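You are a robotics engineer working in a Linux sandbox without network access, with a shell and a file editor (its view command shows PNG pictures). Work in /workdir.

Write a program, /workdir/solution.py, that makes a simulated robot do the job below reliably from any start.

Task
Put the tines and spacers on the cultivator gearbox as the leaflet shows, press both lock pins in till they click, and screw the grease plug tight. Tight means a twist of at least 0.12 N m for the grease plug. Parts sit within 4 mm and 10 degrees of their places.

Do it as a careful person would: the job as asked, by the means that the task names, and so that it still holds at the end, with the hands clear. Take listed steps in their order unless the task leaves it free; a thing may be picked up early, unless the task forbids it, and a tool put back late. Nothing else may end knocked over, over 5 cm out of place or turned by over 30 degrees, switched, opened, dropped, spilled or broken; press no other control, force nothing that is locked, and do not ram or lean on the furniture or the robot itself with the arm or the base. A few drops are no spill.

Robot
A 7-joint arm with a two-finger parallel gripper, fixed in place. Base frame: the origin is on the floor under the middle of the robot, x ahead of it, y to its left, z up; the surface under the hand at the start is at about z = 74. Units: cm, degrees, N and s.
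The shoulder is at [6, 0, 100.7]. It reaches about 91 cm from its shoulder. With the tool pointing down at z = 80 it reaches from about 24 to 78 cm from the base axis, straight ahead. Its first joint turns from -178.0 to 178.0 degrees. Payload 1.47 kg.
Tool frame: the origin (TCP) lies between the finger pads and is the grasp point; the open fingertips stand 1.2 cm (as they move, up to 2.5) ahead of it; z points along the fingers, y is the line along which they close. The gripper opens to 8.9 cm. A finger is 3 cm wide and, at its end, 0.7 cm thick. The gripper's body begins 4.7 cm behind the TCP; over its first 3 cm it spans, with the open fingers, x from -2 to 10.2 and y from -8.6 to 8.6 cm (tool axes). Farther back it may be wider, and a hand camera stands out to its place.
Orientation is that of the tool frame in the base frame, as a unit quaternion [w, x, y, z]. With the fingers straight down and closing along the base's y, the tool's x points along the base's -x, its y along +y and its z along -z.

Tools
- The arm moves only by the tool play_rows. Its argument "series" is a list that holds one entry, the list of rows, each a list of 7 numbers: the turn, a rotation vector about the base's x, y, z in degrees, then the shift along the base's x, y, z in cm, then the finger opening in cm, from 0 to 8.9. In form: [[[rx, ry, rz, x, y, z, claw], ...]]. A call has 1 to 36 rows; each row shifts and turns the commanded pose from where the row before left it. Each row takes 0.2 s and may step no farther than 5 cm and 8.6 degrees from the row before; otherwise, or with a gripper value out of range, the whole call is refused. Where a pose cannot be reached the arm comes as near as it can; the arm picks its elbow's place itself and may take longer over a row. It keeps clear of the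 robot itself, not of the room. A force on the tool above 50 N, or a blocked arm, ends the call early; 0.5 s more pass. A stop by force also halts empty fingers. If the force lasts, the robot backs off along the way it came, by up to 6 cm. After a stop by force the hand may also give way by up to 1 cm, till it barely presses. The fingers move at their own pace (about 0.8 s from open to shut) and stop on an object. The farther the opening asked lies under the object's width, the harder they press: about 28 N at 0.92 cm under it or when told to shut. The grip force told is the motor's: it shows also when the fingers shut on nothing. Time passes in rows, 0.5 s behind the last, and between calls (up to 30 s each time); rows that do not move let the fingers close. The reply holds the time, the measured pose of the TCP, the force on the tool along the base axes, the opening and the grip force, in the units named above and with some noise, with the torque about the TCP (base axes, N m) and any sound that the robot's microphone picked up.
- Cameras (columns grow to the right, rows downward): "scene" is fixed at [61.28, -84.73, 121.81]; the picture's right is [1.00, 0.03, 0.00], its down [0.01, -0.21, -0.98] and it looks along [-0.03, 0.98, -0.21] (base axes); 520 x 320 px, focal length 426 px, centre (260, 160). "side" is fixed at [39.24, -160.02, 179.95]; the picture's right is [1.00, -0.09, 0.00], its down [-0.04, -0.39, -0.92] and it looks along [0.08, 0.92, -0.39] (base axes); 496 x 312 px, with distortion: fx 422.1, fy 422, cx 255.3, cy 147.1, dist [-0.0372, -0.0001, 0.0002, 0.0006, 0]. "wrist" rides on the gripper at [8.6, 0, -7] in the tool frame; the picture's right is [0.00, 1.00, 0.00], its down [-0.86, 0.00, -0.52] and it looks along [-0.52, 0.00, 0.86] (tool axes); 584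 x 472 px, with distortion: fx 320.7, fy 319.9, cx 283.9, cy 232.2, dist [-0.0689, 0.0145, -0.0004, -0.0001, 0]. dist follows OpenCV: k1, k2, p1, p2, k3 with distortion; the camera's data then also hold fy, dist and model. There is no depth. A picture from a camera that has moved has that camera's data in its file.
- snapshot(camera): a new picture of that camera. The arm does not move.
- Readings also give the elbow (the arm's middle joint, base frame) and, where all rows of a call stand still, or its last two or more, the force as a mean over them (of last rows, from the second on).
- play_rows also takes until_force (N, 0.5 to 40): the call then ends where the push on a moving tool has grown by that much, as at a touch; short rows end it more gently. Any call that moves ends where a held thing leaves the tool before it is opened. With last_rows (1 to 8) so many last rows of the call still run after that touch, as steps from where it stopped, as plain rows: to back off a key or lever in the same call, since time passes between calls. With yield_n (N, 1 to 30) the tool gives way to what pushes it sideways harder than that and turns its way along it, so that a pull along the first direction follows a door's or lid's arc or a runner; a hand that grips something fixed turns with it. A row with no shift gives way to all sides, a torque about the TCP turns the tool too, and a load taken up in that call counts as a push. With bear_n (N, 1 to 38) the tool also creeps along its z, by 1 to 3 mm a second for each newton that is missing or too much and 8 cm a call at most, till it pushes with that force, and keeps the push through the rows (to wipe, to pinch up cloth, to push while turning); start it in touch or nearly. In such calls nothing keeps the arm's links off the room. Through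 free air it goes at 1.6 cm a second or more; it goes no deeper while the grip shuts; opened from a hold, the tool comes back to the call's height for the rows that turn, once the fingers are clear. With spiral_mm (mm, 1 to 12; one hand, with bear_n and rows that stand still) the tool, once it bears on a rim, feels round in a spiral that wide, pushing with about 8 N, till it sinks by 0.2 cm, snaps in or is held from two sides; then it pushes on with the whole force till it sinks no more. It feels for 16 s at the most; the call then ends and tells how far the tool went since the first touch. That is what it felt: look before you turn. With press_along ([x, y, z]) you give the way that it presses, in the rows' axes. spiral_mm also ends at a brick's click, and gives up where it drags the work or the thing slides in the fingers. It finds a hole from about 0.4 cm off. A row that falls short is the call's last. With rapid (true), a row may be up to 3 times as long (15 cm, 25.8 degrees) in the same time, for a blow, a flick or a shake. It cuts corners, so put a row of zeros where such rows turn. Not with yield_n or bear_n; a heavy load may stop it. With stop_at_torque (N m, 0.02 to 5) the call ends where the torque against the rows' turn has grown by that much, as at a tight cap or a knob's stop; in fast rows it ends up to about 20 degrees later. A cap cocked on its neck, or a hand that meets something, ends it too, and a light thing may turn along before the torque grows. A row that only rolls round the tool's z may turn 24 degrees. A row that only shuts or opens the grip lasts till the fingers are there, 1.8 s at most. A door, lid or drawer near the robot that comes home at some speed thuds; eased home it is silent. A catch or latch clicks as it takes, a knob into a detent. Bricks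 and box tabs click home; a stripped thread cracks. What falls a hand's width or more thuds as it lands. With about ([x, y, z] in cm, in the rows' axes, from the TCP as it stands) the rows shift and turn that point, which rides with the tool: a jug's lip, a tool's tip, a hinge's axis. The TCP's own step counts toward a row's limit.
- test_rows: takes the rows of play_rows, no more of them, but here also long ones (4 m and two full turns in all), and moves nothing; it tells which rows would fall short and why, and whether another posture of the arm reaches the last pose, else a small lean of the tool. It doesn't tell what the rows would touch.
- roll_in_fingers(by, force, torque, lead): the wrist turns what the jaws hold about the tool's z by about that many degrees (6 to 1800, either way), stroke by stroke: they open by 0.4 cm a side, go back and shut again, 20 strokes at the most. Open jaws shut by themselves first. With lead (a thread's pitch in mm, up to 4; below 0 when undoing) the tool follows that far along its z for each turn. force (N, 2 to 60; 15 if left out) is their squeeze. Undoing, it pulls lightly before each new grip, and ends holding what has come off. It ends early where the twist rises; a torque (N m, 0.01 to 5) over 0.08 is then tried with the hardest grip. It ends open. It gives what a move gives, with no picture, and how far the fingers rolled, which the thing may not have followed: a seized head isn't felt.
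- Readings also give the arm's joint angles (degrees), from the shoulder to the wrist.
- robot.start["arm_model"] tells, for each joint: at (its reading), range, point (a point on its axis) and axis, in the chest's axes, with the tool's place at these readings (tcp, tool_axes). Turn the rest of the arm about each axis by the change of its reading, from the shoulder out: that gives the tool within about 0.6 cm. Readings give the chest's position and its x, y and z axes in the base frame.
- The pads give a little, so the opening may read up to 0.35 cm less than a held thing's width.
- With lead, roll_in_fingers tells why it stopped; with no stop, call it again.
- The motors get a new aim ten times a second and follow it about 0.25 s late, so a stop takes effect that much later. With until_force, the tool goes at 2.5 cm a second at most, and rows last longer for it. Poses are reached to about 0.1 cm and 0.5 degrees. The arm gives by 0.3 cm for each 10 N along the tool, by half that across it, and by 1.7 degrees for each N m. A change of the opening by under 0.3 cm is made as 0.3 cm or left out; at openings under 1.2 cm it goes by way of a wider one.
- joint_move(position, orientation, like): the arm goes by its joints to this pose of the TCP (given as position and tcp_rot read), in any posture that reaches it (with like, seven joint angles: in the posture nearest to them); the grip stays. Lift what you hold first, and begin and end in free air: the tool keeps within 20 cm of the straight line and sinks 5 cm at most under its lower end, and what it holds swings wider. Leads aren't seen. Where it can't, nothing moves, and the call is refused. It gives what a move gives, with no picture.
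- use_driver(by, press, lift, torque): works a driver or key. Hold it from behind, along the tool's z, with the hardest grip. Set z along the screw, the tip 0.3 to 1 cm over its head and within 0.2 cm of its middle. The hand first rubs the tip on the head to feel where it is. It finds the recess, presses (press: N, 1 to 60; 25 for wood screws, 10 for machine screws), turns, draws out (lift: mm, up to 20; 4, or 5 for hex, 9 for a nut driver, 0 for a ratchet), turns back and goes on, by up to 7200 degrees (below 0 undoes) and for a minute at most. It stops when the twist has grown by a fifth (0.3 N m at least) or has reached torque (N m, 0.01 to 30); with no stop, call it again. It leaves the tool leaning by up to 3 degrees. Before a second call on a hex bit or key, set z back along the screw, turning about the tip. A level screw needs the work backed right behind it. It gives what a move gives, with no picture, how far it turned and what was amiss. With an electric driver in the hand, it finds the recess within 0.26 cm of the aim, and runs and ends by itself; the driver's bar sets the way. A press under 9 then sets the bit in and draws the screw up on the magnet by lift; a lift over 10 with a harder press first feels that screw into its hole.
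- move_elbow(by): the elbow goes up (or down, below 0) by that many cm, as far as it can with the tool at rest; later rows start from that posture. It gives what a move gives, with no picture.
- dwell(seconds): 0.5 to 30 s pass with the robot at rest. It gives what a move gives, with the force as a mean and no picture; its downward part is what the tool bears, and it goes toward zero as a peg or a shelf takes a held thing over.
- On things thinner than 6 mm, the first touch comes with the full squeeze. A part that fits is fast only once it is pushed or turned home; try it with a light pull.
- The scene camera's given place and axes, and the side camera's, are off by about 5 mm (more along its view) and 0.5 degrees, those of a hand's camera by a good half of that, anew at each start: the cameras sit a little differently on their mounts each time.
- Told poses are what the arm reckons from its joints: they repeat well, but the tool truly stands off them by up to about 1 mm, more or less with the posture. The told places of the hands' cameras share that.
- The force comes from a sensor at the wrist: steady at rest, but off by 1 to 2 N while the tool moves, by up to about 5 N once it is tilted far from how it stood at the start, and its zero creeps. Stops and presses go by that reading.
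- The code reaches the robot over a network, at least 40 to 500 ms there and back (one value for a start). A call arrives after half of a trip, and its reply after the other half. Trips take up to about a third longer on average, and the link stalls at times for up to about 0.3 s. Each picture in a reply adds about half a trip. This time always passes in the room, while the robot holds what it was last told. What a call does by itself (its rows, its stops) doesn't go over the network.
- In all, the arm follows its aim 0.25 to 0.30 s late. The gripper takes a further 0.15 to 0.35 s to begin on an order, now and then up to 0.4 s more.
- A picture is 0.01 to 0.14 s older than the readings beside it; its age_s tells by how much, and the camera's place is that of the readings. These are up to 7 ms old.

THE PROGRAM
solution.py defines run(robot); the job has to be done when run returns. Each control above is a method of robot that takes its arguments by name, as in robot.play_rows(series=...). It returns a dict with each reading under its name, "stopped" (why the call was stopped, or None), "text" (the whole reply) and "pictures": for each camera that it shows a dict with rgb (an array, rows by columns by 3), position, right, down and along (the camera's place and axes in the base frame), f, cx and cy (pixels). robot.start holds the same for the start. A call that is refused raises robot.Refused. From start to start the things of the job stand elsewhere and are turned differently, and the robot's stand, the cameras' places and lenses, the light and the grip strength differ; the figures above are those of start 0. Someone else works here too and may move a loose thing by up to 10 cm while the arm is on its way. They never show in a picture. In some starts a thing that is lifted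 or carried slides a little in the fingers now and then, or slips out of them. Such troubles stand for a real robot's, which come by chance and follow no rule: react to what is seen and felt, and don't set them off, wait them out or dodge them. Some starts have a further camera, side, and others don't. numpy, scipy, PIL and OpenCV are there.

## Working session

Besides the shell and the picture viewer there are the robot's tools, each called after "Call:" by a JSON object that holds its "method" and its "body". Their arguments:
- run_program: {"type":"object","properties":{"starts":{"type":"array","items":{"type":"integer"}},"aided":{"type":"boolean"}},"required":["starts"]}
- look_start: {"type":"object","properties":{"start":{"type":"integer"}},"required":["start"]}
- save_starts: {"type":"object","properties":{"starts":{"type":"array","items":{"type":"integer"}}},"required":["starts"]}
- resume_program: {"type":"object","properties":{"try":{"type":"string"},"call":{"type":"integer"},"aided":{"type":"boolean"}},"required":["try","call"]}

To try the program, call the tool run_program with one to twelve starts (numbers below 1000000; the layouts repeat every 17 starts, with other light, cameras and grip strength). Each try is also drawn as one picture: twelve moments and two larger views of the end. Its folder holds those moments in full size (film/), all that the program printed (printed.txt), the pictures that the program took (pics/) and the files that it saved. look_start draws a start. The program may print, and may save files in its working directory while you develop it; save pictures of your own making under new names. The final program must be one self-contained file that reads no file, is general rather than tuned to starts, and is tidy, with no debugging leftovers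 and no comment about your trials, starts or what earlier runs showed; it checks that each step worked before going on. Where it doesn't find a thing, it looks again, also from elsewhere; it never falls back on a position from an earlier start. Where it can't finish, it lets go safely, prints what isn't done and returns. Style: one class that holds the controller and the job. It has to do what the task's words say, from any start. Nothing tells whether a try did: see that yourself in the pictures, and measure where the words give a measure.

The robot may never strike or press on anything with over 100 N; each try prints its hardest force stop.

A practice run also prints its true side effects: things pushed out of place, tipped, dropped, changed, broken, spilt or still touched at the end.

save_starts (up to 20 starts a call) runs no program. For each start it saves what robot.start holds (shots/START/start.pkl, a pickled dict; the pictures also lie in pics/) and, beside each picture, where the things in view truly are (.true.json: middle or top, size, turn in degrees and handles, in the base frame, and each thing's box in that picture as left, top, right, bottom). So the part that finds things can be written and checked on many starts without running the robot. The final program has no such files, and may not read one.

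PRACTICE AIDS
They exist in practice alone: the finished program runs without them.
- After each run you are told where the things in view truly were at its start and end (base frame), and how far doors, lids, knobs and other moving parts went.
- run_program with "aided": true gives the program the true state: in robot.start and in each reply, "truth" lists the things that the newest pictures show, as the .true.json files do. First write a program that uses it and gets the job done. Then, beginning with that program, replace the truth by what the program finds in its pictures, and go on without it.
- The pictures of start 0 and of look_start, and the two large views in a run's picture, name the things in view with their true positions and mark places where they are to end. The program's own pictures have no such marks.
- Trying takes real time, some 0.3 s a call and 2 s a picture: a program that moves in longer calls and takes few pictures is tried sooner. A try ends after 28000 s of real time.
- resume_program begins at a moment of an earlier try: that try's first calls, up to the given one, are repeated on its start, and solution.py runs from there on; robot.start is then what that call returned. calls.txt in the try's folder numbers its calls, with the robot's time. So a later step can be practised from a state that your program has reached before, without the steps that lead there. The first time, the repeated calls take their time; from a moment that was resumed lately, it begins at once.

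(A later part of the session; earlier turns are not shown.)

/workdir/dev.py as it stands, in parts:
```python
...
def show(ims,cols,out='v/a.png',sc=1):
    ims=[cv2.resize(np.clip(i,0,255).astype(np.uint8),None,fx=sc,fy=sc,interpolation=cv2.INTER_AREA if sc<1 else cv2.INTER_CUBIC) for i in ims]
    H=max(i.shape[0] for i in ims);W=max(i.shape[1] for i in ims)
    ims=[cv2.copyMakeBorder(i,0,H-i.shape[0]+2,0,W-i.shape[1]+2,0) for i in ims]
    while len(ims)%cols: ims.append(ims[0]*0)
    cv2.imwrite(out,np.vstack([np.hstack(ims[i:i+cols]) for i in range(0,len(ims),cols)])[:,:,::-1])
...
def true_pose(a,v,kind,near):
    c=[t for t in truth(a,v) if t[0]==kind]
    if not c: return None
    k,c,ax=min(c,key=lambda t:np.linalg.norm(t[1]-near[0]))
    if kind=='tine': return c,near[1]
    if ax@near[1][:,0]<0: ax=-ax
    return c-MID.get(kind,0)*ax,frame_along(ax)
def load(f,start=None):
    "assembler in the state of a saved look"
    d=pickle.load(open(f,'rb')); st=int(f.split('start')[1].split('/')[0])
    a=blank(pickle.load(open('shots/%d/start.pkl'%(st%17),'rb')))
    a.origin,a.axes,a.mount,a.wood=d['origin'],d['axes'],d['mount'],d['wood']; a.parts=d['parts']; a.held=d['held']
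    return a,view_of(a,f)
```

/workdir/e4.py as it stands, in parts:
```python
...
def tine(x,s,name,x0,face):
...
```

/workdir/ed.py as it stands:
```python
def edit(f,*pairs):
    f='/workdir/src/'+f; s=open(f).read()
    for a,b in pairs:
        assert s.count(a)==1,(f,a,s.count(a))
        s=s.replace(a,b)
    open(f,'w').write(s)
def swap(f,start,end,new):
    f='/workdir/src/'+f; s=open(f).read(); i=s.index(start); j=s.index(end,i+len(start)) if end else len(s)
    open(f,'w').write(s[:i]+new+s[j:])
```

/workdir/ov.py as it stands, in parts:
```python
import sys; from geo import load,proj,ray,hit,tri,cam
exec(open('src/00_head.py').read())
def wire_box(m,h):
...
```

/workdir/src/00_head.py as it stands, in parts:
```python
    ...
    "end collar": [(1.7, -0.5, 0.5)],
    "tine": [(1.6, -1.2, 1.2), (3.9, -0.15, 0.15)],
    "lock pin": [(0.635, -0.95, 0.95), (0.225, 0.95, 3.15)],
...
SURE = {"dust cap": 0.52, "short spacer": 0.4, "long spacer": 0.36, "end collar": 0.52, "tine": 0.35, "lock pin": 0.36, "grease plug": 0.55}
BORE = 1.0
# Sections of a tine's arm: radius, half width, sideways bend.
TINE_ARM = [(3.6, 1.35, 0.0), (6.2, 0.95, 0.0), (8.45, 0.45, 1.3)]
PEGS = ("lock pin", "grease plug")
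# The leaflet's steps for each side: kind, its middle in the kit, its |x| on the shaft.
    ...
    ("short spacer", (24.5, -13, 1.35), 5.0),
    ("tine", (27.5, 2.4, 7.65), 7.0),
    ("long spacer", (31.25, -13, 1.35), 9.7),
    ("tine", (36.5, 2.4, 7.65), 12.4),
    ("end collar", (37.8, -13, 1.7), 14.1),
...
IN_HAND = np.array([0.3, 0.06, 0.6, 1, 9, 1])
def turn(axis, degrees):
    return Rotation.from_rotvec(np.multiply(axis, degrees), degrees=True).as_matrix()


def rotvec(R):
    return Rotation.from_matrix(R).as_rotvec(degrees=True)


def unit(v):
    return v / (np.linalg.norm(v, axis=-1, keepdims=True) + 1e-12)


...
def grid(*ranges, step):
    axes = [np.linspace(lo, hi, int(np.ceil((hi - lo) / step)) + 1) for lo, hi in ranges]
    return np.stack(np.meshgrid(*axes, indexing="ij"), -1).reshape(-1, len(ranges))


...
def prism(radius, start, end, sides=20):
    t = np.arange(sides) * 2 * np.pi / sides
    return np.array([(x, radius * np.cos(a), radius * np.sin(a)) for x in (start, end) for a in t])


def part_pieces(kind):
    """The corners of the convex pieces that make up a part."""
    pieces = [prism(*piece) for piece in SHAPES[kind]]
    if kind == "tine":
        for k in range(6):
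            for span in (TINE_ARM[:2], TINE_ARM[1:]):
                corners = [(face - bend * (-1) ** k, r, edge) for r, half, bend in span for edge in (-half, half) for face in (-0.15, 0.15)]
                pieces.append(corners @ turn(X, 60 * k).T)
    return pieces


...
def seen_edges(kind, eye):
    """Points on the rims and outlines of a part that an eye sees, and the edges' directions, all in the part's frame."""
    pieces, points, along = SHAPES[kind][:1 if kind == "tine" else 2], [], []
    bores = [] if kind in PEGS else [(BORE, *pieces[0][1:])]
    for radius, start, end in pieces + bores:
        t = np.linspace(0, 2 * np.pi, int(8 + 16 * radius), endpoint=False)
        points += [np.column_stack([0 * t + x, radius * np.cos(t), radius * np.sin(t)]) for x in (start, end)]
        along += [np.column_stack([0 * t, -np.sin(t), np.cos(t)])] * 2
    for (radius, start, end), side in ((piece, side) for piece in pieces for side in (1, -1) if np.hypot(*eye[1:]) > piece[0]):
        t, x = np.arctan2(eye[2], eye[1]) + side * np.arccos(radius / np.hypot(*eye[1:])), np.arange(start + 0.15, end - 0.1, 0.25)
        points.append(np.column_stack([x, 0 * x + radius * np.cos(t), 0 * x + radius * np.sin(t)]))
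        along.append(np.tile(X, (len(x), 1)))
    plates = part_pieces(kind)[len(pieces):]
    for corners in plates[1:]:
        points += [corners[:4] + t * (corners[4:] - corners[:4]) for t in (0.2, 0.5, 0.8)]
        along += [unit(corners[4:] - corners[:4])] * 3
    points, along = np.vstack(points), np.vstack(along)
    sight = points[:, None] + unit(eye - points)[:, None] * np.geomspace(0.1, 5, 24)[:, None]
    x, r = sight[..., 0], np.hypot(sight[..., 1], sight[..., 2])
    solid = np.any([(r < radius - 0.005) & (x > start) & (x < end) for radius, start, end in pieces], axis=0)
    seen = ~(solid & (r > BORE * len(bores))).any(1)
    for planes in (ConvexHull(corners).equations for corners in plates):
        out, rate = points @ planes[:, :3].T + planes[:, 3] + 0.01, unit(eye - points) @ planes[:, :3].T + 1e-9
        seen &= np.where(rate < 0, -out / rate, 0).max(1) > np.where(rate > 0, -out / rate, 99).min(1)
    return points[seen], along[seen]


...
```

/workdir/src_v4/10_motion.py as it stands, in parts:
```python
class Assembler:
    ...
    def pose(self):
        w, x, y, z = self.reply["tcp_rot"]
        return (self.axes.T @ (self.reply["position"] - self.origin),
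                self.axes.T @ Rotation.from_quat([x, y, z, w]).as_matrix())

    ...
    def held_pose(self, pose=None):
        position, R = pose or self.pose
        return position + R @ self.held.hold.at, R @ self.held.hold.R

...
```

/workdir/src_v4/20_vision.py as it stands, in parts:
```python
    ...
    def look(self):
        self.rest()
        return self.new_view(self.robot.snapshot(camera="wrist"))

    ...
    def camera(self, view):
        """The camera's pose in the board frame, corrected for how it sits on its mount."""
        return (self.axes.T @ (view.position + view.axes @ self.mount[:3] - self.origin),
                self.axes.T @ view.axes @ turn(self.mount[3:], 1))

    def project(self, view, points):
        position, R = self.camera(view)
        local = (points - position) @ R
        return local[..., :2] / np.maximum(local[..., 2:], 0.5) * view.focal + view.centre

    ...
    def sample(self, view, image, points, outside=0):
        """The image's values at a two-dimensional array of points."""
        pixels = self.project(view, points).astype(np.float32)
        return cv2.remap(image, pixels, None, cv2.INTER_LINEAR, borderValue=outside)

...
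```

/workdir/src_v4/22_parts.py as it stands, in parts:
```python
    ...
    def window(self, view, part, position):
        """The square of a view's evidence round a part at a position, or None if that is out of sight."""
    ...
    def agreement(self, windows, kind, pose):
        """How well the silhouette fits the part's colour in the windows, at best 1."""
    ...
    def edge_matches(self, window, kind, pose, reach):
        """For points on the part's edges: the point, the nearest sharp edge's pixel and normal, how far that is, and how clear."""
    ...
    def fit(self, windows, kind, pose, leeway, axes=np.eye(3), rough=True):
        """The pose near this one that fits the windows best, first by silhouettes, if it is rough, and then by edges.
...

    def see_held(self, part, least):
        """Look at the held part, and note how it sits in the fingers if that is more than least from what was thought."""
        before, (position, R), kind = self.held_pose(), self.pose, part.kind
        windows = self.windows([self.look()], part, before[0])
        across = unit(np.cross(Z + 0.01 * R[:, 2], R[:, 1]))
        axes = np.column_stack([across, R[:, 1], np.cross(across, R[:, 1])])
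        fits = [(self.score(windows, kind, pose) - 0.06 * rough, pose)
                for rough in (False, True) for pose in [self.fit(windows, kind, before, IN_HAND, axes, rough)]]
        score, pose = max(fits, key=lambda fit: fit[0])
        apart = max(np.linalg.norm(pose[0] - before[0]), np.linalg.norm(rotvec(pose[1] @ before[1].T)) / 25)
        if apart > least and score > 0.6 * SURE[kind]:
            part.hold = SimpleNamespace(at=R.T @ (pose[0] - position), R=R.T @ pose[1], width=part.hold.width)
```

```bash
cd /workdir && cat t21.py t22.py ed.py; grep -H -E 'INJECTED|examined' runs/021_*/log.txt | cut -c1-230
```

```text
from dev import *
f=glob.glob('runs/021_start0/016*.pkl')[0]; a,v=load(f); p=a.parts[5]; ob=a.obstacles(p)
for h in a.holds['tine'][60:]:
  for Rp in (np.eye(3),):
    R=Rp@h.R.T; pose=(p.seat-R@h.at,R)
    if angle(-R[:,2],Z)<60 and R[0,2]>0 and abs(R[1,2])<0.3:
        print(-R[:,2],R[:,0],[a.clearance((pose[0]-t*X,R),3.7,ob).round(2) for t in (0,4,8,12)],[a.strain((pose[0]-t*X,R)) for t in (0,12)],a.posture(pose))
from dev import *
ims=[]
for f in ['0/016','2/021','5/010']:
    f=glob.glob('runs/021_start'+f+'*.pkl')[0]; a,v=load(f); v0=view_of(a,sorted(glob.glob(f.rsplit('/',1)[0]+'/*.pkl'))[-2])
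    p=[q for q in a.parts if q.name==' '.join(f[:-4].split('_')[-2:])][0]
    a.close_views=lambda *x:[v0,v]; a.examine(p,p.pose); pos,R=p.pose; pickle.dump(p.pose,open(f+'.pose','wb'))
    for view in (v0,v):
        s=np.sign((a.camera(view)[0]-pos)@R[:,0]); g=np.arange(-2,2.001,0.0125); V,W=np.meshgrid(g,g)
        im=a.sample(view,view.rgb,pos+np.dstack([1.2*s+0*V,V,W])@R.T)*1.3
        for r in (0.8,1.0,1.35,1.6): 
            for t in np.arange(0,6.28,0.15): cv2.circle(im,(int(160+80*r*np.cos(t)),int(160+80*r*np.sin(t))),1,(0,255,0),-1)
        ims.append(im)
show(ims,3)
def edit(f,*pairs):
    f='/workdir/src/'+f; s=open(f).read()
    for a,b in pairs:
        assert s.count(a)==1,(f,a,s.count(a))
        s=s.replace(a,b)
    open(f,'w').write(s)
def swap(f,start,end,new):
    f='/workdir/src/'+f; s=open(f).read(); i=s.index(start); j=s.index(end,i+len(start)) if end else len(s)
    open(f,'w').write(s[:i]+new+s[j:])
runs/021_start0/log.txt:  55 right tine TROUBLE INJECTED drop at [27.5   2.36 14.93] c [25.36  1.81 20.96] l0 h90 w 1.48 j [ 40  58 -28  84   2]
runs/021_start0/log.txt:  79 right tine #10 examined [27.57  2.31  7.61] (array([27.61,  2.39,  7.96]), array([-1.  ,  0.01,  0.01])) err mm[ 1 -1  3] tilt 90/90 c [32.22 -2.4  25.53] l0 h-45 w 8.86 j [-34  62  21  85 108]
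runs/021_start0/log.txt: 135 left tine TROUBLE INJECTED drop at [-18.7    0.    12.91] c [-18.74  -4.    13.33] l41 h-90 w 1.51 j [  2 103 -63  23 -95]
runs/021_start0/log.txt: 160 left tine #16 examined [-19.14  -4.57   1.84] (array([-19.25,  -4.73,   1.27]), array([ 0.01, -0.  , -1.  ])) err mm[ 1 -1  1] tilt 180/180 c [-23.75  -9.29  19.83] l0 h-135 w 8.89 j [ 23  61 -16  79 -
runs/021_start2/log.txt:  66 right tine TROUBLE INJECTED drop at [27.44  2.39 14.89] c [25.34  1.8  21.06] l0 h90 w 1.49 j [ 29  75 -16  75  -6]
runs/021_start2/log.txt: 101 right tine #11 examined [27.25  3.28  8.46] (array([27.52,  2.48,  7.88]), array([ 1.  , -0.  , -0.01])) err mm[1 1 2] tilt 90/90 c [20.85  3.18 26.42] l0 h-180 w 8.88 j [ 49  64 -29  87 -86]
runs/021_start2/log.txt: 169 left tine TROUBLE INJECTED drop at [-27.47   2.37  14.88] c [-25.32   1.91  21.03] l10 h90 w 1.49 j [ 34  62 -30  72  44]
runs/021_start2/log.txt: 188 left tine #17 examined [-27.41   2.64   7.61] (array([-27.44,   2.42,   7.9 ]), array([ 1.  ,  0.  , -0.01])) err mm[2 0 2] tilt 90/90 c [-27.47   2.56  26.81] l20 h90 w 8.88 j [ 35  62 -37  69  49]
runs/021_start2/log.txt: 244 left tine #21 examined [-14.14   0.05  11.08] (array([-16.37,   0.76,   1.96]), array([ 0.07, -0.  , -1.  ])) err mm[2 0 3] tilt 176/175 c [-18.61  -4.59  29.04] l0 h-135 w 8.88 j [  25   68  -12   85 
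runs/021_start5/log.txt:  58 right tine TROUBLE INJECTED drop at [23.11  1.15 16.4 ] c [18.69  0.24 21.02] l19 h90 w 1.48 j [  8  85   5  49 -25]
runs/021_start5/log.txt:  80 right tine #10 examined [20.12  5.64  1.81] (array([20.05,  5.72,  1.81]), array([-0.06,  0.  , -1.  ])) err mm[0 0 1] tilt 177/5 c [20.13  5.43 20.88] l20 h90 w 8.88 j [ 10  66   1  54 -23]
```

```bash
cd /workdir && cat t18.py; grep -H 'tine.*held' runs/01[6-9]_*/log.txt runs/02[0-2]_*/log.txt | sed 's/runs\///; s/log.txt//' | cut -c1-150 | awk '{print}' | grep -v 'mm\[ *-\?[012] *-\?[012] *-\?[012]\] tilt 90/9[01] c' 
```

```text
from dev import *
from multiprocessing import Pool
fs=sorted(glob.glob('runs/01[89]*/*held*.pkl')+glob.glob('runs/02[0]*/*held*.pkl'))
def one(f):
    a,v=load(f); p=a.held; a.look=lambda:v; h0=p.hold; b=a.held_pose(); tp=true_pose(a,v,p.kind,b); R=a.pose[1]; out=[]
    if tp is None or angle(b[1][:,0],tp[1][:,0])>40: return None
    dn=R.T@unit(-Z+R[:,1]*R[2,1])
    for d,r,least in ((0,0,.4),(0,0,.1),(.6,0,.4),(1.0,0,.4),(0,18,.4)):
        p.hold=SimpleNamespace(at=h0.at-d*dn,R=turn(Y,r)@h0.R,width=h0.width); a.see_held(p,least); q=a.held_pose()
        e=q[0]-tp[0]; ax=tp[1][:,0]; e-=ax*(e@ax); out.append((np.linalg.norm(e)*10,angle(q[1][:,0],b[1][:,0])))
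    return p.kind,np.array(out),f
with Pool(2) as P: r=[x for x in P.map(one,fs) if x]
for k in SHAPES:
    A=np.array([x[1] for x in r if x[0]==k]); print(k,len(A))
    for n,l in enumerate(('none .4','none .1','6mm','10mm','18deg')): print('   %8s'%l,'mm',np.sort(A[:,n,0]).round().astype(int)[[len(A)//2,-3,-2,-1]],'deg',np.sort(A[:,n,1]).round().astype(int)[[len(A)//2,-3,-2,-1]])
019_start1/: 397 left tine #32 held err mm[0 0 0] tilt 90/90 CHANGED [-0.22  0.01  0.37] [ 1. -2.  1.] err mm[ 0  4 -1] tilt 90/90 c [-18.64   0.4   1
019_start6/: 370 left tine #34 held err mm[1 1 6] tilt 90/90 c [-18.67  -0.04  11.  ] l0 h90 w 0.29 j [ 6 90 -3 62 14]
021_start2/: 126 right tine #13 held err mm[-1 -4 17] tilt 90/90 CHANGED [0.68 0.11 1.41] [1. 4. 1.] err mm[2 2 4] tilt 90/90 c [18.89  0.65  9.51] l0
021_start2/: 222 left tine #19 held err mm[  3 -15  26] tilt 90/93 c [-18.71   0.02  10.98] l10 h90 w 0.29 j [ 1 88 -6 52 31]
022_start10/: 298 right tine #22 held err mm[ 1  4 35] tilt 90/91 c [27.5   2.41 13.23] l0 h90 w 0.27 j [  0 104   0  60 -19]
022_start3/: 307 right tine #30 held err mm[ 0 -1 -2] tilt 90/89 c [18.69 -0.   11.04] l0 h90 w 0.27 j [ 20 100  -9  59 -14]
022_start3/: 338 left tine #32 held err mm[ 0 -2 -1] tilt 90/89 c [-18.62   0.02  11.  ] l0 h90 w 0.27 j [ 30 101 -14  59  28]
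022_start3/: 462 left tine #40 held err mm[ 0 -2 -1] tilt 90/89 c [-18.66   0.03  11.02] l0 h90 w 0.27 j [ 25 100 -11  60  26]
022_start8/: 367 right tine #31 held err mm[ 0  0 -2] tilt 90/90 CHANGED [-0.05  0.08 -0.45] [1. 5. 0.] err mm[ 1 -1  3] tilt 91/90 c [18.76 -0.09 11.
```

```bash
cd /workdir && cat > t23.py <<'E'
from dev import *
def overlay(a,v,pose,sc=2,kind='tine'):
    im=cv2.resize(np.clip(v.rgb*1.3,0,255),None,fx=sc,fy=sc,interpolation=cv2.INTER_CUBIC)
    pts,al=seen_edges(kind,(a.camera(v)[0]-pose[0])@pose[1])
    for p,d in zip(pts,al):
        q=(a.project(v,pose[0]+np.array([p-0.08*d,p+0.08*d])@pose[1].T)+0.5)*sc-0.5
        cv2.line(im,tuple(np.int32(q[0]*16)),tuple(np.int32(q[1]*16)),(0,255,0),1,cv2.LINE_AA,4)
    return im
if __name__=='__main__':
    f=glob.glob('runs/022_start8/031*.pkl')[0]; a,v=load(f); b=a.held_pose(); tp=true_pose(a,v,'tine',b); print(b[0],tp[0])
    i1=overlay(a,v,tp,2)[:,300:850]
    f=glob.glob('runs/021_start0/016*.pkl')[0]; a,v=load(f); p=pickle.load(open(f+'.pose','rb'))
    i2=overlay(a,v,p,2)[:,150:1000]
    show([i1,i2],2)
E
python t23.py
```

```text
[18.68 -0.04 10.99] [18.7   0.03 11.18]
```

View /workdir/v/a.png

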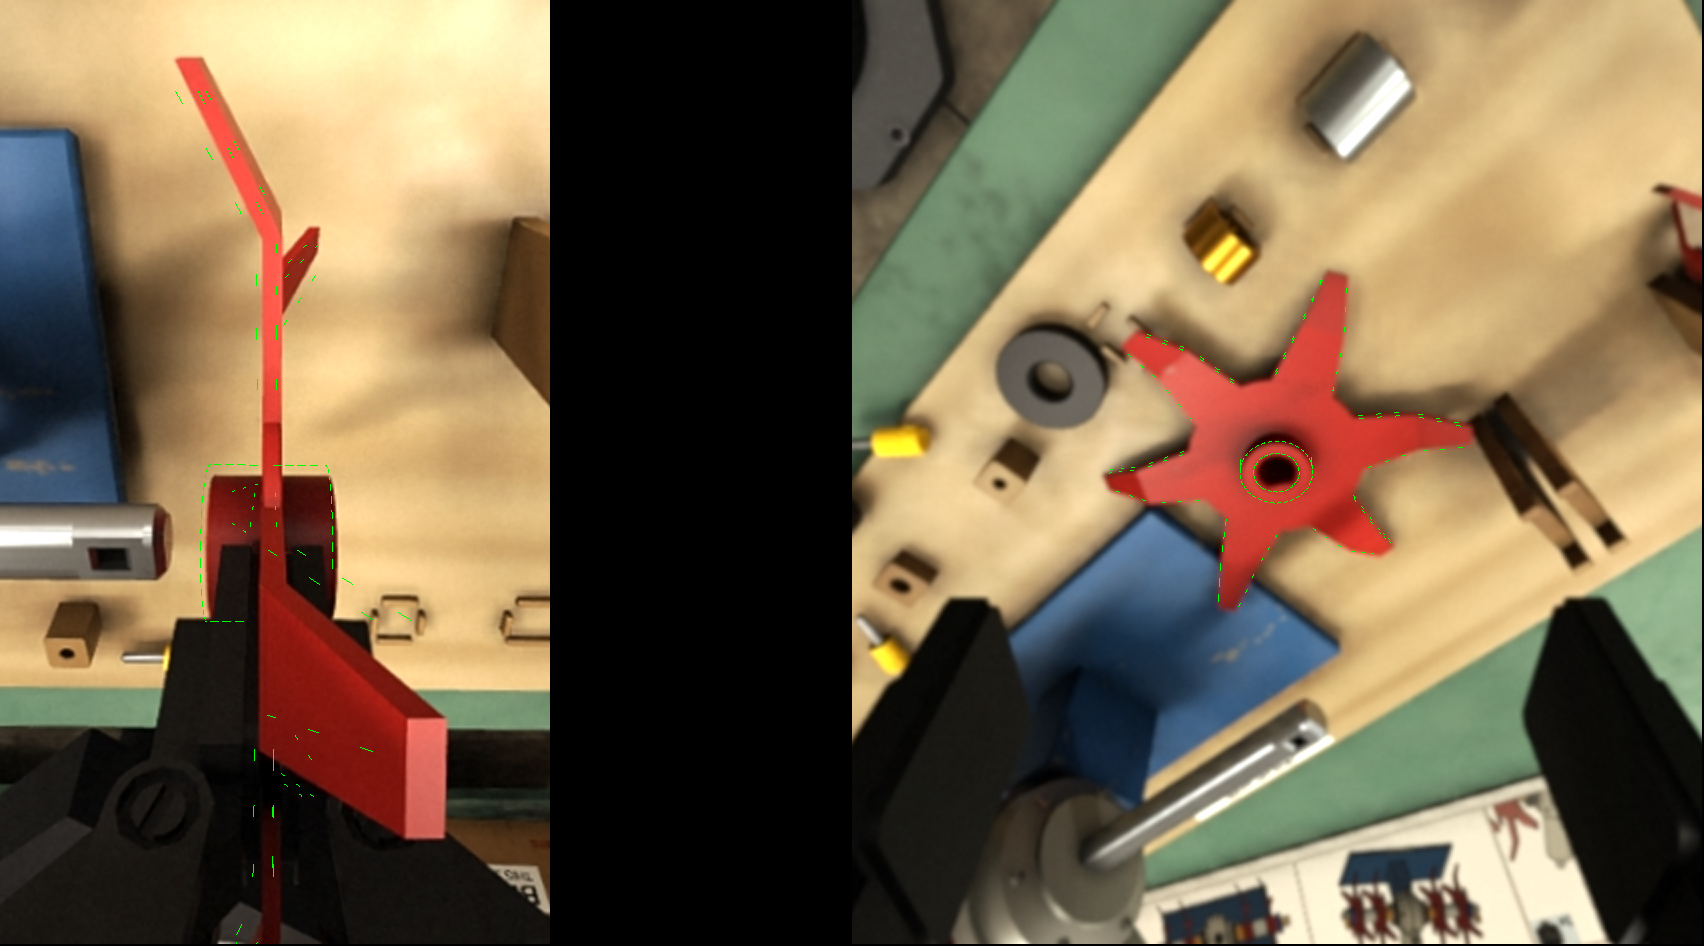

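```bash
cd /workdir && cat > t24.py <<'E'
from dev import *
import sys
names='hubr hubl disc th r0 w0 r1 w1 r2 w2 b2 th2'.split()
th0=np.array([1.6,1.2,3.9,0.15,3.6,1.35,6.2,0.95,8.45,0.45,1.3,0.15])
def model(th,eye):
    hr,hl,dr,t,r0,w0,r1,w1,r2,w2,b2,t2=th; P=[];A=[]; pieces=[prism(hr,-hl,hl,40),prism(dr,-t,t,40)]
    for k in range(6):
        M=turn(X,60*k); s=(-1)**k
        sec=[np.array([(f*tt-b*s,r,e*w) for e,f in ((-1,-1),(-1,1),(1,1),(1,-1))])@M.T for r,w,b,tt in ((r0,w0,0,t),(r1,w1,0,t),(r2,w2,b2,t2))]
        for a,b,ts in ((sec[0],sec[1],(.25,.45,.65,.85)),(sec[1],sec[2],(.15,.4,.6,.85))):
            pieces.append(np.vstack([a,b]))
            for u in ts: P.append(a+u*(b-a)); A.append(unit(b-a))
        for a,us in ((sec[2],(.3,.5,.7)),(sec[1],(.5,))):
            b=np.roll(a,1,0)
            for u in us: P.append(a+u*(b-a)); A.append(unit(b-a))
        for d in (24,30,36):
            c,sn=np.cos(np.radians(60*k+d)),np.sin(np.radians(60*k+d)); P.append([(f*t,dr*c,dr*sn) for f in (1,-1)]); A.append([(0,-sn,c)]*2)
    u=np.linspace(0,2*np.pi,36,endpoint=False)
    for f in (1,-1):
        P.append(np.c_[0*u+f*hl,hr*np.cos(u),hr*np.sin(u)]); A.append(np.c_[0*u,-np.sin(u),np.cos(u)])
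        a=np.arctan2(eye[2],eye[1])+f*np.arccos(min(1,hr/np.hypot(*eye[1:]))); x=np.linspace(-1,1,11)
        P.append(np.c_[x,0*x+hr*np.cos(a),0*x+hr*np.sin(a)]); A.append(np.tile(X,(11,1)))
    return np.vstack(P),np.vstack(A),pieces
def visible(P,pieces,eye):
    seen=np.ones(len(P),bool)
    for pl in (ConvexHull(c).equations for c in pieces):
        out,rate=P@pl[:,:3].T+pl[:,3]+0.01,unit(eye-P)@pl[:,:3].T+1e-9
        seen&=np.where(rate<0,-out/rate,0).max(1)>np.where(rate>0,-out/rate,99).min(1)
    return seen
data=[]
fs=[f for s in (2,3,5,8,9) for f in sorted(glob.glob('runs/022_start%d/*tine.pkl'%s))[:6]]
for f in fs:
    a,v=load(f); p=a.held or [q for q in a.parts if q.kind=='tine' and not q.done][0]; pose=a.held_pose() if a.held else p.pose
    data.append([a,v,p,pose,np.array([.15,.15,.15,1.5,1,1])])
for f in ['0/016','2/021','5/010']:
    f=glob.glob('runs/021_start'+f+'*.pkl')[0]; a,v=load(f); p=[q for q in a.parts if q.name==' '.join(f[:-4].split('_')[-2:])][0]
    data.append([a,v,p,pickle.load(open(f+'.pose','rb')),np.array([.2,.2,.1,3,3,3])])
Ws=[d[0].window(d[1],d[2],d[3][0]) for d in data]
th=th0.copy(); xs=np.zeros((len(data),6)); mv=lambda q,x:(q[0]+x[:3],turn(x[3:],1)@q[1])
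free=[0,1,2,3,5,6,7,8,9,10,11]
for it,reach in enumerate((4,4,4,3,3,3,2,2,2,1.5,1.5,1,1)):
    n=len(free); H=np.zeros((n+6*len(data),)*2); g=np.zeros(len(H)); H[:n,:n]=np.eye(n)/0.15**2; g[:n]=(th-th0)[free]/0.15**2; tot=[]
    for i,((a,v,p,q,sd),w) in enumerate(zip(data,Ws)):
        pose=mv(q,xs[i]); eye=(w.eye-pose[0])@pose[1]; P,A,pc=model(th,eye); vis=visible(P,pc,eye)
        seen_edges=lambda k,e:(P[vis],A[vis])
        a.edge_matches.__func__.__globals__['seen_edges']=seen_edges
        pts,px,nr,off,cl,fr=a.edge_matches(w,'tine',pose,reach); wt=np.sqrt(cl/(1+(2*off/reach)**2))
        def res(th,x):
            ps=mv(q,x); W=ps[0]+model(th,eye)[0][vis]@ps[1].T
            return wt*np.linalg.norm(W-w.eye,axis=1)/15*((a.project(v,W)-px)*nr).sum(1)
        r=res(th,xs[i]); J=np.column_stack([(res(th+np.eye(12)[k]*1e-3,xs[i])-r)/1e-3 for k in free]+[(res(th,xs[i]+e*1e-3)-r)/1e-3 for e in np.eye(6)])
        ix=np.r_[np.arange(n),n+6*i+np.arange(6)]; H[np.ix_(ix,ix)]+=J.T@J; g[ix]+=J.T@r; H[ix[n:],ix[n:]]+=4/sd**2; g[ix[n:]]+=4*xs[i]/sd**2
        tot.append((cl*np.exp(-.5*off**2)).sum()/max(1,fr.sum()))
    d=-np.linalg.solve(H,g); th[free]+=1.5*d[:n]; xs+=1.5*d[n:].reshape(-1,6); print(it,np.mean(tot).round(3),th)
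print(dict(zip(names,th.round(2))))
for d,x,t in zip(data,xs,tot): print(d[1].f[5:],x,round(t,2))
ims=[]
for i in (1,18,19,30):
    a,v,p,q,sd=data[i]; pose=mv(q,xs[i]); eye=(Ws[i].eye-pose[0])@pose[1]; P,A,pc=model(th,eye); vis=visible(P,pc,eye)
    import t23; t23.seen_edges=lambda k,e:(P[vis],A[vis]); ims.append(t23.overlay(a,v,pose,2)[:,350:800])
show(ims,4)
E
export OMP_NUM_THREADS=1; time python t24.py
```

```text
0 0.342 [1.37 1.18 3.95 0.14 3.6  1.35 6.25 0.91 8.45 0.45 1.21 0.04]
1 0.55 [1.41 1.2  3.94 0.14 3.6  1.34 6.39 0.9  8.47 0.48 1.21 0.03]
2 0.638 [1.4  1.19 3.95 0.14 3.6  1.35 6.45 0.91 8.47 0.49 1.2  0.03]
3 0.679 [1.42 1.19 3.96 0.14 3.6  1.34 6.49 0.91 8.5  0.48 1.21 0.03]
4 0.715 [1.43 1.19 3.97 0.14 3.6  1.35 6.5  0.91 8.51 0.47 1.2  0.03]
5 0.729 [1.43 1.19 3.96 0.14 3.6  1.35 6.5  0.91 8.51 0.47 1.2  0.04]
6 0.743 [1.44 1.19 3.97 0.14 3.6  1.36 6.49 0.91 8.52 0.46 1.19 0.04]
7 0.754 [1.44 1.19 3.97 0.14 3.6  1.35 6.48 0.9  8.52 0.47 1.18 0.05]
8 0.761 [1.44 1.19 3.97 0.14 3.6  1.36 6.46 0.91 8.53 0.46 1.17 0.07]
9 0.772 [1.45 1.19 3.97 0.14 3.6  1.36 6.45 0.9  8.53 0.46 1.14 0.1 ]
10 0.785 [1.45 1.19 3.97 0.14 3.6  1.37 6.44 0.9  8.53 0.45 1.11 0.12]
11 0.801 [1.45 1.19 3.97 0.14 3.6  1.37 6.43 0.9  8.53 0.45 1.11 0.13]
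12 0.799 [1.44 1.19 3.97 0.14 3.6  1.37 6.42 0.89 8.52 0.45 1.1  0.14]
{'hubr': np.float64(1.44), 'hubl': np.float64(1.19), 'disc': np.float64(3.97), 'th': np.float64(0.14), 'r0': np.float64(3.6), 'w0': np.float64(1.37), 'r1': np.float64(6.42), 'w1': np.float64(0.89), 'r2': np.float64(8.52), 'w2': np.float64(0.45), 'b2': np.float64(1.1), 'th2': np.float64(0.14)}
022_start2/018_locate_right_tine.pkl [ 0.07 -0.01  0.06  2.43  0.06  0.01] 0.76
022_start2/019_held_right_tine.pkl [0.08 0.07 0.05 1.85 0.01 0.11] 0.78
022_start2/020_locate_left_tine.pkl [ 0.08 -0.02  0.04  2.47 -0.    0.04] 0.84
022_start2/021_held_left_tine.pkl [ 0.08 -0.07  0.09  2.18  0.29  0.22] 0.82
022_start2/026_locate_right_tine.pkl [0.05 0.01 0.04 2.39 0.12 0.02] 0.78
022_start2/027_held_right_tine.pkl [0.09 0.03 0.08 2.24 0.14 0.19] 0.79
022_start3/029_locate_right_tine.pkl [ 0.02 -0.06  0.09  2.41  0.13  0.09] 0.82
022_start3/030_held_right_tine.pkl [-0.13 -0.07  0.08  1.66 -0.34  0.42] 0.77
022_start3/031_locate_left_tine.pkl [ 0.02 -0.03  0.06  2.38  0.11  0.03] 0.83
022_start3/032_held_left_tine.pkl [-0.09  0.03  0.07  1.94 -0.28  0.4 ] 0.83
022_start3/037_locate_right_tine.pkl [ 0.03 -0.07  0.08  2.42  0.08  0.1 ] 0.81
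022_start3/038_held_right_tine.pkl [-0.11  0.02 -0.01  1.92 -0.3   0.43] 0.82
022_start5/018_locate_right_tine.pkl [ 0.01  0.02  0.04  2.51 -0.06  0.03] 0.83
022_start5/019_held_right_tine.pkl [ 0.09  0.03  0.05  2.72 -0.14 -0.24] 0.76
022_start5/020_locate_left_tine.pkl [-0.01  0.02  0.04  2.4   0.12  0.02] 0.85
022_start5/021_held_left_tine.pkl [0.06 0.02 0.1  2.28 0.32 0.1 ] 0.71
022_start5/026_locate_right_tine.pkl [ 0.04  0.08  0.05  2.39 -0.06 -0.06] 0.83
022_start5/027_held_right_tine.pkl [ 0.09  0.05  0.08  2.11  0.06 -0.05] 0.78
022_start8/022_locate_right_tine.pkl [ 0.04 -0.03  0.11  2.41  0.06  0.03] 0.79
022_start8/023_held_right_tine.pkl [ 0.11 -0.09  0.02  2.01  0.24  0.18] 0.8
022_start8/024_locate_left_tine.pkl [0.04 0.03 0.1  2.48 0.06 0.03] 0.84
022_start8/025_held_left_tine.pkl [0.09 0.12 0.03 2.51 0.33 0.09] 0.76
022_start8/030_locate_right_tine.pkl [ 0.01 -0.03  0.14  2.41  0.2  -0.04] 0.79
022_start8/031_held_right_tine.pkl [0.11 0.   0.15 1.98 0.35 0.16] 0.82
022_start9/018_locate_right_tine.pkl [ 0.03 -0.04  0.08  2.4   0.17 -0.05] 0.82
022_start9/019_held_right_tine.pkl [ 0.   -0.    0.05  1.95 -0.31  0.21] 0.75
022_start9/020_locate_left_tine.pkl [ 0.05 -0.01  0.08  2.46  0.1  -0.11] 0.81
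022_start9/021_held_left_tine.pkl [-0.03 -0.    0.05  1.85  0.15 -0.12] 0.79
022_start9/026_locate_right_tine.pkl [ 0.02 -0.01  0.08  2.47  0.11 -0.14] 0.79
022_start9/027_held_right_tine.pkl [-0.03  0.01  0.09  1.77 -0.05 -0.1 ] 0.77
021_start0/016_examine_left_tine.pkl [ 0.    0.02 -0.03 -0.03  0.61  0.2 ] 0.74
021_start2/021_examine_left_tine.pkl [ 0.01  0.06 -0.2   0.4  -1.01 -0.11] 0.85
021_start5/010_examine_right_tine.pkl [ 0.   -0.01 -0.11 -1.16  1.41 -0.02] 0.84
real	0m16.281s
user	0m15.473s
sys	0m0.665s
```

View /workdir/v/a.png

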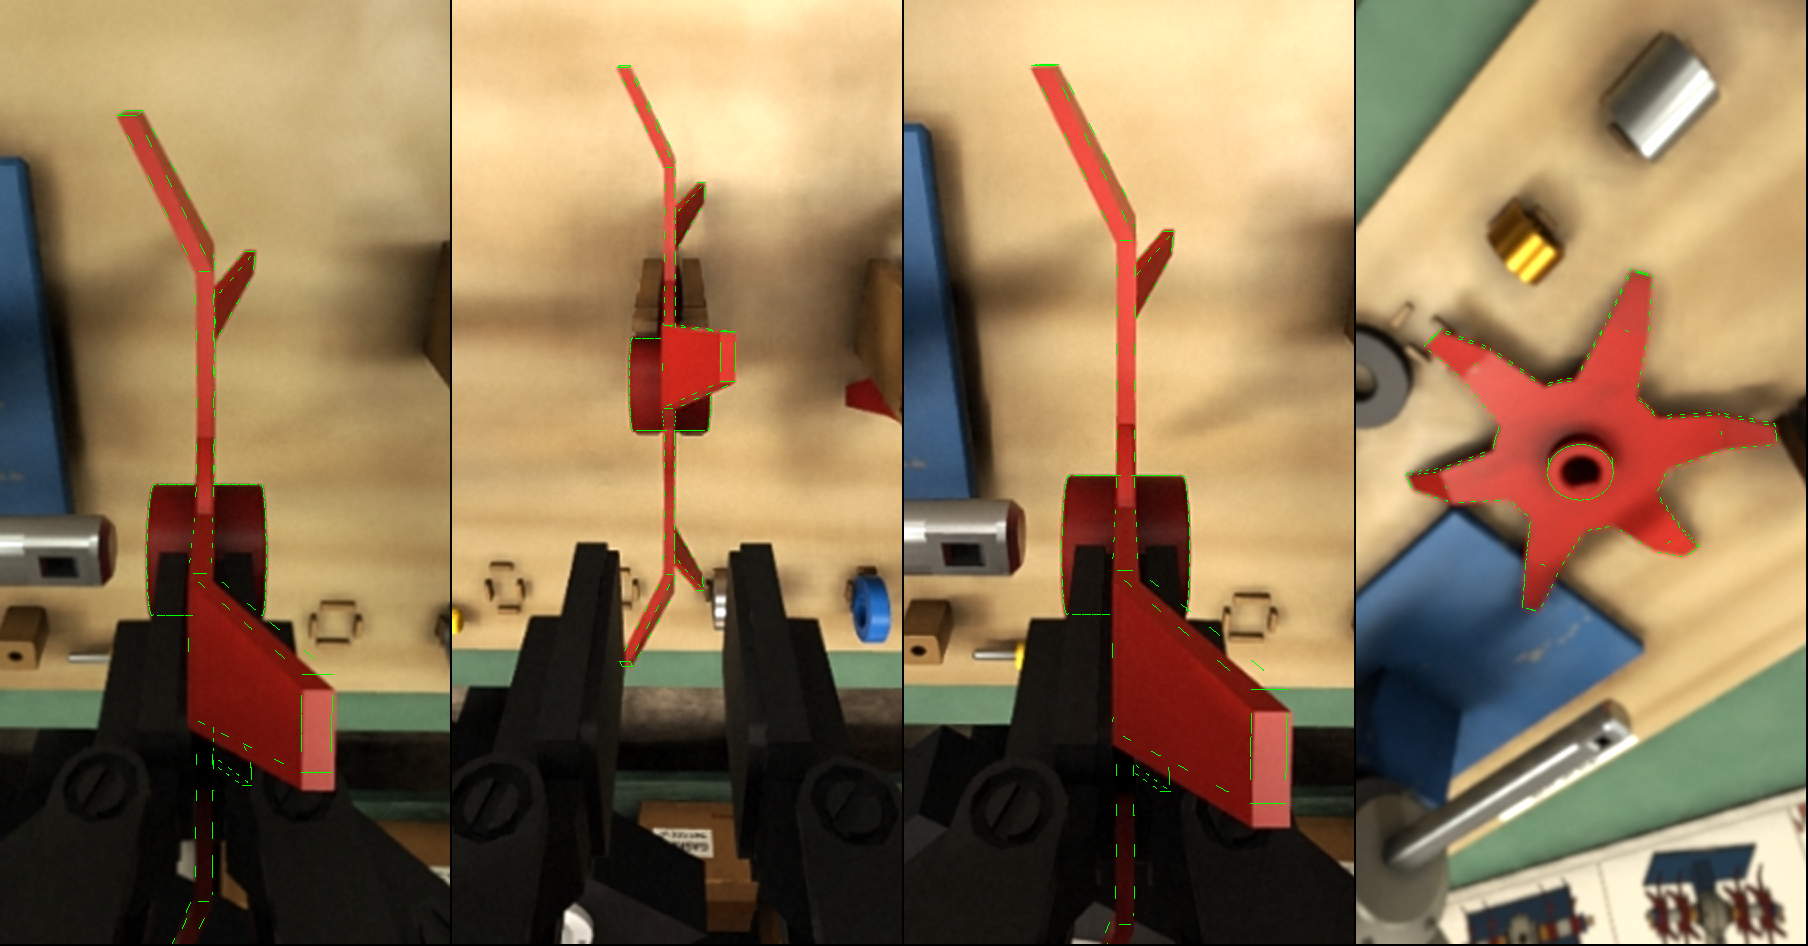

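```bash
cd /workdir && python - <<'E'
s=open('t24.py').read()
s=s.replace("b2 th2'","b2 th2 c1 c2 alt'").replace("np.array([1.6,1.2,3.9,0.15,3.6,1.35,6.2,0.95,8.45,0.45,1.3,0.15])","np.array([1.45,1.2,4.0,0.15,3.6,1.37,6.42,0.9,8.5,0.45,1.1,0.15,0,0,0])")
s=s.replace("b2,t2=th","b2,t2,c1,c2,alt=th").replace("(f*tt-b*s,r,e*w)","(f*tt-b*s,r,e*w+c)").replace("for r,w,b,tt in ((r0,w0,0,t),(r1,w1,0,t),(r2,w2,b2,t2))","for r,w,b,tt,c in ((r0,w0,0,t,0),(r1,w1,0,t,c1),(r2,w2,b2,t2,c2+alt*s))")
s=s.replace("free=[0,1,2,3,5,6,7,8,9,10,11]","free=[0,1,2,3,5,6,7,8,9,10,11,12,13,14]").replace("np.eye(12)","np.eye(15)").replace("xs=np.zeros((len(data),6));","xs=np.zeros((len(data),6)); xs[:30,3]=2.4;").replace("[.15,.15,.15,1.5,1,1]","[.15,.15,.15,4,1,1]").replace("(4,4,4,3,3,3,2,2,2,1.5,1.5,1,1)","(4,4,3,3,3,2,2,2,1.5,1.5,1.5,1.5,1,1,1,1)")
open('t24.py','w').write(s)
E
export OMP_NUM_THREADS=1; python t24.py | sed -n '14,24p;47,60p'
cat > t25.py <<'E'
from dev import *
ims=[]
for f in ['runs/022_start8/003_survey.pkl','runs/022_start8/004_survey.pkl','runs/022_start8/005_survey.pkl','runs/022_start8/006_survey.pkl','runs/022_start10/035_examine_right_tine.pkl','runs/022_start10/029_examine_right_tine.pkl']:
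    a,v=load(f); a.origin,a.axes,a.mount=[pickle.load(open(sorted(glob.glob(f.rsplit('/',1)[0]+'/*.pkl'))[8],'rb'))[k] for k in ('origin','axes','mount')]
    for pos in [np.array((x,2.4,7.7)) for x in (27.5,-27.5)]+([np.array((5.02,-14.68,7.61))] if '029' in f else []):
        px=a.project(v,pos); 
        if not(0<px[0]<584 and 0<px[1]<472) or (pos-a.camera(v)[0])@a.camera(v)[1][:,2]<5: continue
        s=np.sign((a.camera(v)[0]-pos)[0]); g=np.arange(-2,2.001,0.0125); V,W=np.meshgrid(g,-g)
        ims.append(a.sample(v,v.rgb,pos+np.dstack([1.2*s+0*V,V,W]))*1.8); print(f,pos,s)
show(ims,4)
E
python t25.py
```

```text
13 0.812 [1.45 1.19 3.97 0.14 3.6  1.37 6.42 0.9  8.53 0.45 1.1  0.14 0.06 0.07 0.01]
14 0.811 [1.45 1.19 3.97 0.14 3.6  1.37 6.42 0.9  8.53 0.45 1.1  0.14 0.06 0.07 0.01]
15 0.811 [1.45 1.19 3.97 0.14 3.6  1.37 6.42 0.9  8.53 0.45 1.1  0.14 0.06 0.07 0.01]
{'hubr': np.float64(1.45), 'hubl': np.float64(1.19), 'disc': np.float64(3.97), 'th': np.float64(0.14), 'r0': np.float64(3.6), 'w0': np.float64(1.37), 'r1': np.float64(6.42), 'w1': np.float64(0.9), 'r2': np.float64(8.53), 'w2': np.float64(0.45), 'b2': np.float64(1.1), 'th2': np.float64(0.14), 'c1': np.float64(0.06), 'c2': np.float64(0.07), 'alt': np.float64(0.01)}
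022_start2/018_locate_right_tine.pkl [ 0.07 -0.01  0.06  2.    0.05  0.02] 0.77
022_start2/019_held_right_tine.pkl [ 0.08  0.06  0.06  1.71 -0.01  0.06] 0.81
022_start2/020_locate_left_tine.pkl [ 0.08 -0.03  0.04  2.11 -0.04  0.04] 0.85
022_start2/021_held_left_tine.pkl [ 0.08 -0.08  0.09  2.27  0.23  0.13] 0.83
022_start2/026_locate_right_tine.pkl [0.05 0.01 0.04 2.02 0.1  0.  ] 0.79
022_start2/027_held_right_tine.pkl [0.09 0.02 0.06 2.21 0.07 0.13] 0.83
022_start3/029_locate_right_tine.pkl [ 0.02 -0.06  0.08  2.04  0.13  0.05] 0.84
022_start9/027_held_right_tine.pkl [-0.01  0.01  0.09  2.12 -0.39  0.02] 0.74
021_start0/016_examine_left_tine.pkl [ 0.    0.02 -0.03 -0.13  0.58  0.67] 0.74
021_start2/021_examine_left_tine.pkl [ 0.01  0.06 -0.2   0.23 -0.94  0.36] 0.85
021_start5/010_examine_right_tine.pkl [ 0.01 -0.01 -0.11 -1.07  1.43  0.45] 0.85
runs/022_start8/003_survey.pkl [-27.5   2.4   7.7] 1.0
runs/022_start8/005_survey.pkl [27.5  2.4  7.7] -1.0
runs/022_start10/035_examine_right_tine.pkl [27.5  2.4  7.7] 1.0
runs/022_start10/035_examine_right_tine.pkl [-27.5   2.4   7.7] 1.0
runs/022_start10/029_examine_right_tine.pkl [-27.5   2.4   7.7] 1.0
runs/022_start10/029_examine_right_tine.pkl [  5.02 -14.68   7.61] 1.0
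```

View /workdir/v/a.png

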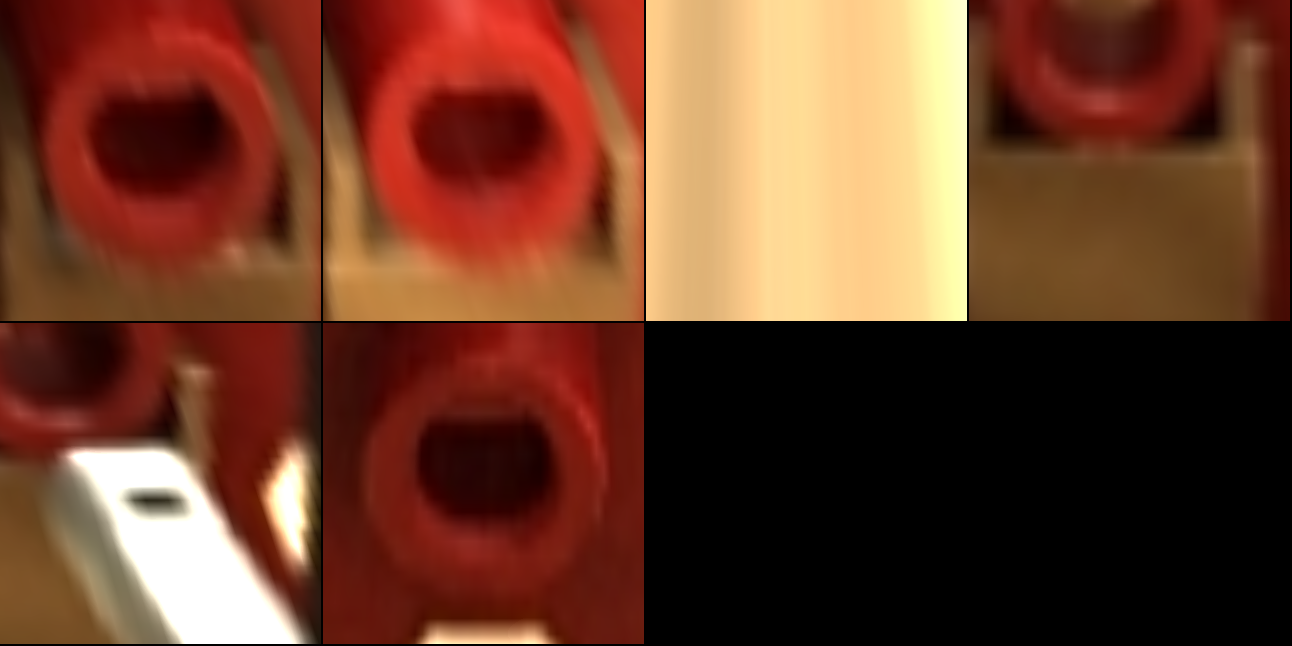

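```bash
cd /workdir && python - <<'E'
from ed import *
edit('00_head.py',
('"tine": [(1.6, -1.2, 1.2), (3.9, -0.15, 0.15)]','"tine": [(1.45, -1.2, 1.2), (3.97, -0.15, 0.15)]'),
('''# Sections of a tine's arm: radius, half width, sideways bend.
TINE_ARM = [(3.6, 1.35, 0.0), (6.2, 0.95, 0.0), (8.45, 0.45, 1.3)]
''','''# Sections of a tine's arm (radius, half width, sideways bend), and each arm's turn; the flat of its bore faces z.
TINE_ARM = [(3.6, 1.37, 0.0), (6.42, 0.9, 0.0), (8.52, 0.45, 1.1)]
TINE_TURNS = [2.4 + 60 * k for k in range(6)]
'''),
('''        for k in range(6):
            for span in (TINE_ARM[:2], TINE_ARM[1:]):
                corners = [(face - bend * (-1) ** k, r, edge) for r, half, bend in span for edge in (-half, half) for face in (-0.15, 0.15)]
                pieces.append(corners @ turn(X, 60 * k).T)
''','''        for k, degrees in enumerate(TINE_TURNS):
            for span in (TINE_ARM[:2], TINE_ARM[1:]):
                corners = [(face * 0.15 - bend * (-1) ** k, r, edge * half) for r, half, bend in span
                           for edge, face in ((-1, -1), (-1, 1), (1, 1), (1, -1))]
                pieces.append(corners @ turn(X, degrees).T)
'''),
('''    if kind == "tine":
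        r, across, side = grid((3.5, 8.5), (-1, 1), (-1, 1), step=0.5).T
        arm = np.column_stack([side * np.interp(r, [6.2, 8.5], [0.15, 1.3]), r, across * np.interp(r, [3.5, 8.5], [1.3, 0.5])])
        points += [arm[abs(side) == 1] @ turn(X, 60 * k).T for k in range(6)]
''','''    for corners in part_pieces(kind)[len(points):]:
        for section in np.linspace(corners[:4], corners[4:], 7):
            points += list(np.linspace(section[:2], section[:1:-1], 5))
'''),
('''        points += [corners[:4] + t * (corners[4:] - corners[:4]) for t in (0.2, 0.5, 0.8)]
        along += [unit(corners[4:] - corners[:4])] * 3
''','''        for start, shares in ((corners[:4], (0.2, 0.5, 0.8)), (np.roll(corners[4:], 1, axis=0), (0.3, 0.7))):
            points += [start + t * (corners[4:] - start) for t in shares]
            along += [unit(corners[4:] - start)] * len(shares)
'''),
('("tine", (27.5, 2.4, 7.65), 7.0)','("tine", (27.5, 2.4, 7.7), 7.0)'),('("tine", (36.5, 2.4, 7.65), 12.4)','("tine", (36.5, 2.4, 7.7), 12.4)'))
swap('22_parts.py','    def see_held',None,'''    def see_held(self, part, least):
        """Look at the held part, and note how it sits in the fingers if that is more than least from what was thought.

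        Returns by how much that is."""
        before, (position, R), kind = self.held_pose(), self.pose, part.kind
        windows = self.windows([self.look()], part, before[0])
        across = unit(np.cross(Z + 0.01 * R[:, 2], R[:, 1]))
        axes = np.column_stack([across, R[:, 1], np.cross(across, R[:, 1])])
        starts = [(before, False, 0.0), (before, True, 0.06)]
        if kind == "tine":
            slid = [(before[0] + axes @ (aside, 0, -down), turn(R[:, 1], swing) @ before[1])
                    for aside in (-1, 0, 1) for down in np.arange(0, 4.1, 0.5) for swing in range(-18, 19, 6)]
            starts += [(pose, True, 0.06) for pose in sorted(slid, key=lambda pose: -self.agreement(windows, kind, pose))[:3]]
        fits = [(self.score(windows, kind, pose) - doubt, pose)
                for start, rough, doubt in starts for pose in [self.fit(windows, kind, start, IN_HAND, axes, rough)]]
        score, pose = max(fits, key=lambda fit: fit[0])
        apart = max(np.linalg.norm(pose[0] - before[0]), np.linalg.norm(rotvec(pose[1] @ before[1].T)) / 25)
        if apart < least or score < 0.6 * SURE[kind]:
            return 0.0
        part.hold = SimpleNamespace(at=R.T @ (pose[0] - position), R=R.T @ pose[1], width=part.hold.width)
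        return apart
''')
E
cat > t26.py <<'E'
from dev import *
from multiprocessing import Pool
fs=[glob.glob('runs/'+f+'*.pkl')[0] for f in '019_start6/034 021_start2/013 021_start2/019 022_start10/022 019_start1/032 022_start8/031 022_start3/030 022_start5/019 022_start9/021 022_start2/019'.split()]
def one(f):
    a,v=load(f); p=a.held; a.look=lambda:v; b=a.held_pose(); tp=true_pose(a,v,p.kind,b); t=time.time()
    ap=a.see_held(p,0); q=a.held_pose(); t=time.time()-t
    import t23
    return '%s apart %.2f err %s spin %s score %.2f %.1fs'%(f,ap,(q[0]-tp[0])*10,rotvec(q[1]@b[1].T),a.score(a.windows([v],p,q[0]),'tine',q),t),t23.overlay(a,v,q,1)[:,170:400]
with Pool(2) as P: r=P.map(one,fs)
for x in r: print(x[0])
show([x[1] for x in r],5)
E
export OMP_NUM_THREADS=1; python t26.py
```

```text
runs/019_start6/034_held_left_tine.pkl apart 0.36 err [1.19 0.82 1.46] spin [ 0.01  0.49 -0.04] score 0.65 0.9s
runs/021_start2/013_held_right_tine.pkl apart 1.89 err [1.23 0.06 0.01] spin [1.02 0.85 0.34] score 0.67 0.9s
runs/021_start2/019_held_left_tine.pkl apart 1.51 err [ 2.94 -2.26 19.09] spin [2.39 0.74 0.73] score 0.30 0.9s
runs/022_start10/022_held_right_tine.pkl apart 0.00 err [ 1.17  3.53 34.51] spin [0. 0. 0.] score 0.10 0.8s
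runs/019_start1/032_held_left_tine.pkl apart 0.19 err [-1.29  0.58  1.37] spin [-0.01 -0.04 -0.27] score 0.47 0.8s
runs/022_start8/031_held_right_tine.pkl apart 0.22 err [ 0.62 -0.66  0.16] spin [ 0.34  0.27 -0.09] score 0.63 0.8s
runs/022_start3/030_held_right_tine.pkl apart 0.15 err [-0.96 -1.23 -0.77] spin [-0.1  -0.57  0.72] score 0.63 0.8s
runs/022_start5/019_held_right_tine.pkl apart 0.14 err [-0.11  0.15  0.58] spin [ 0.35 -0.22 -0.41] score 0.57 0.9s
runs/022_start9/021_held_left_tine.pkl apart 0.04 err [ 0.5  -1.01 -0.38] spin [ 0.53 -0.01  0.02] score 0.65 0.8s
runs/022_start2/019_held_right_tine.pkl apart 0.09 err [ 0.9  -0.09 -0.56] spin [ 0.16  0.   -0.09] score 0.67 0.8s
```

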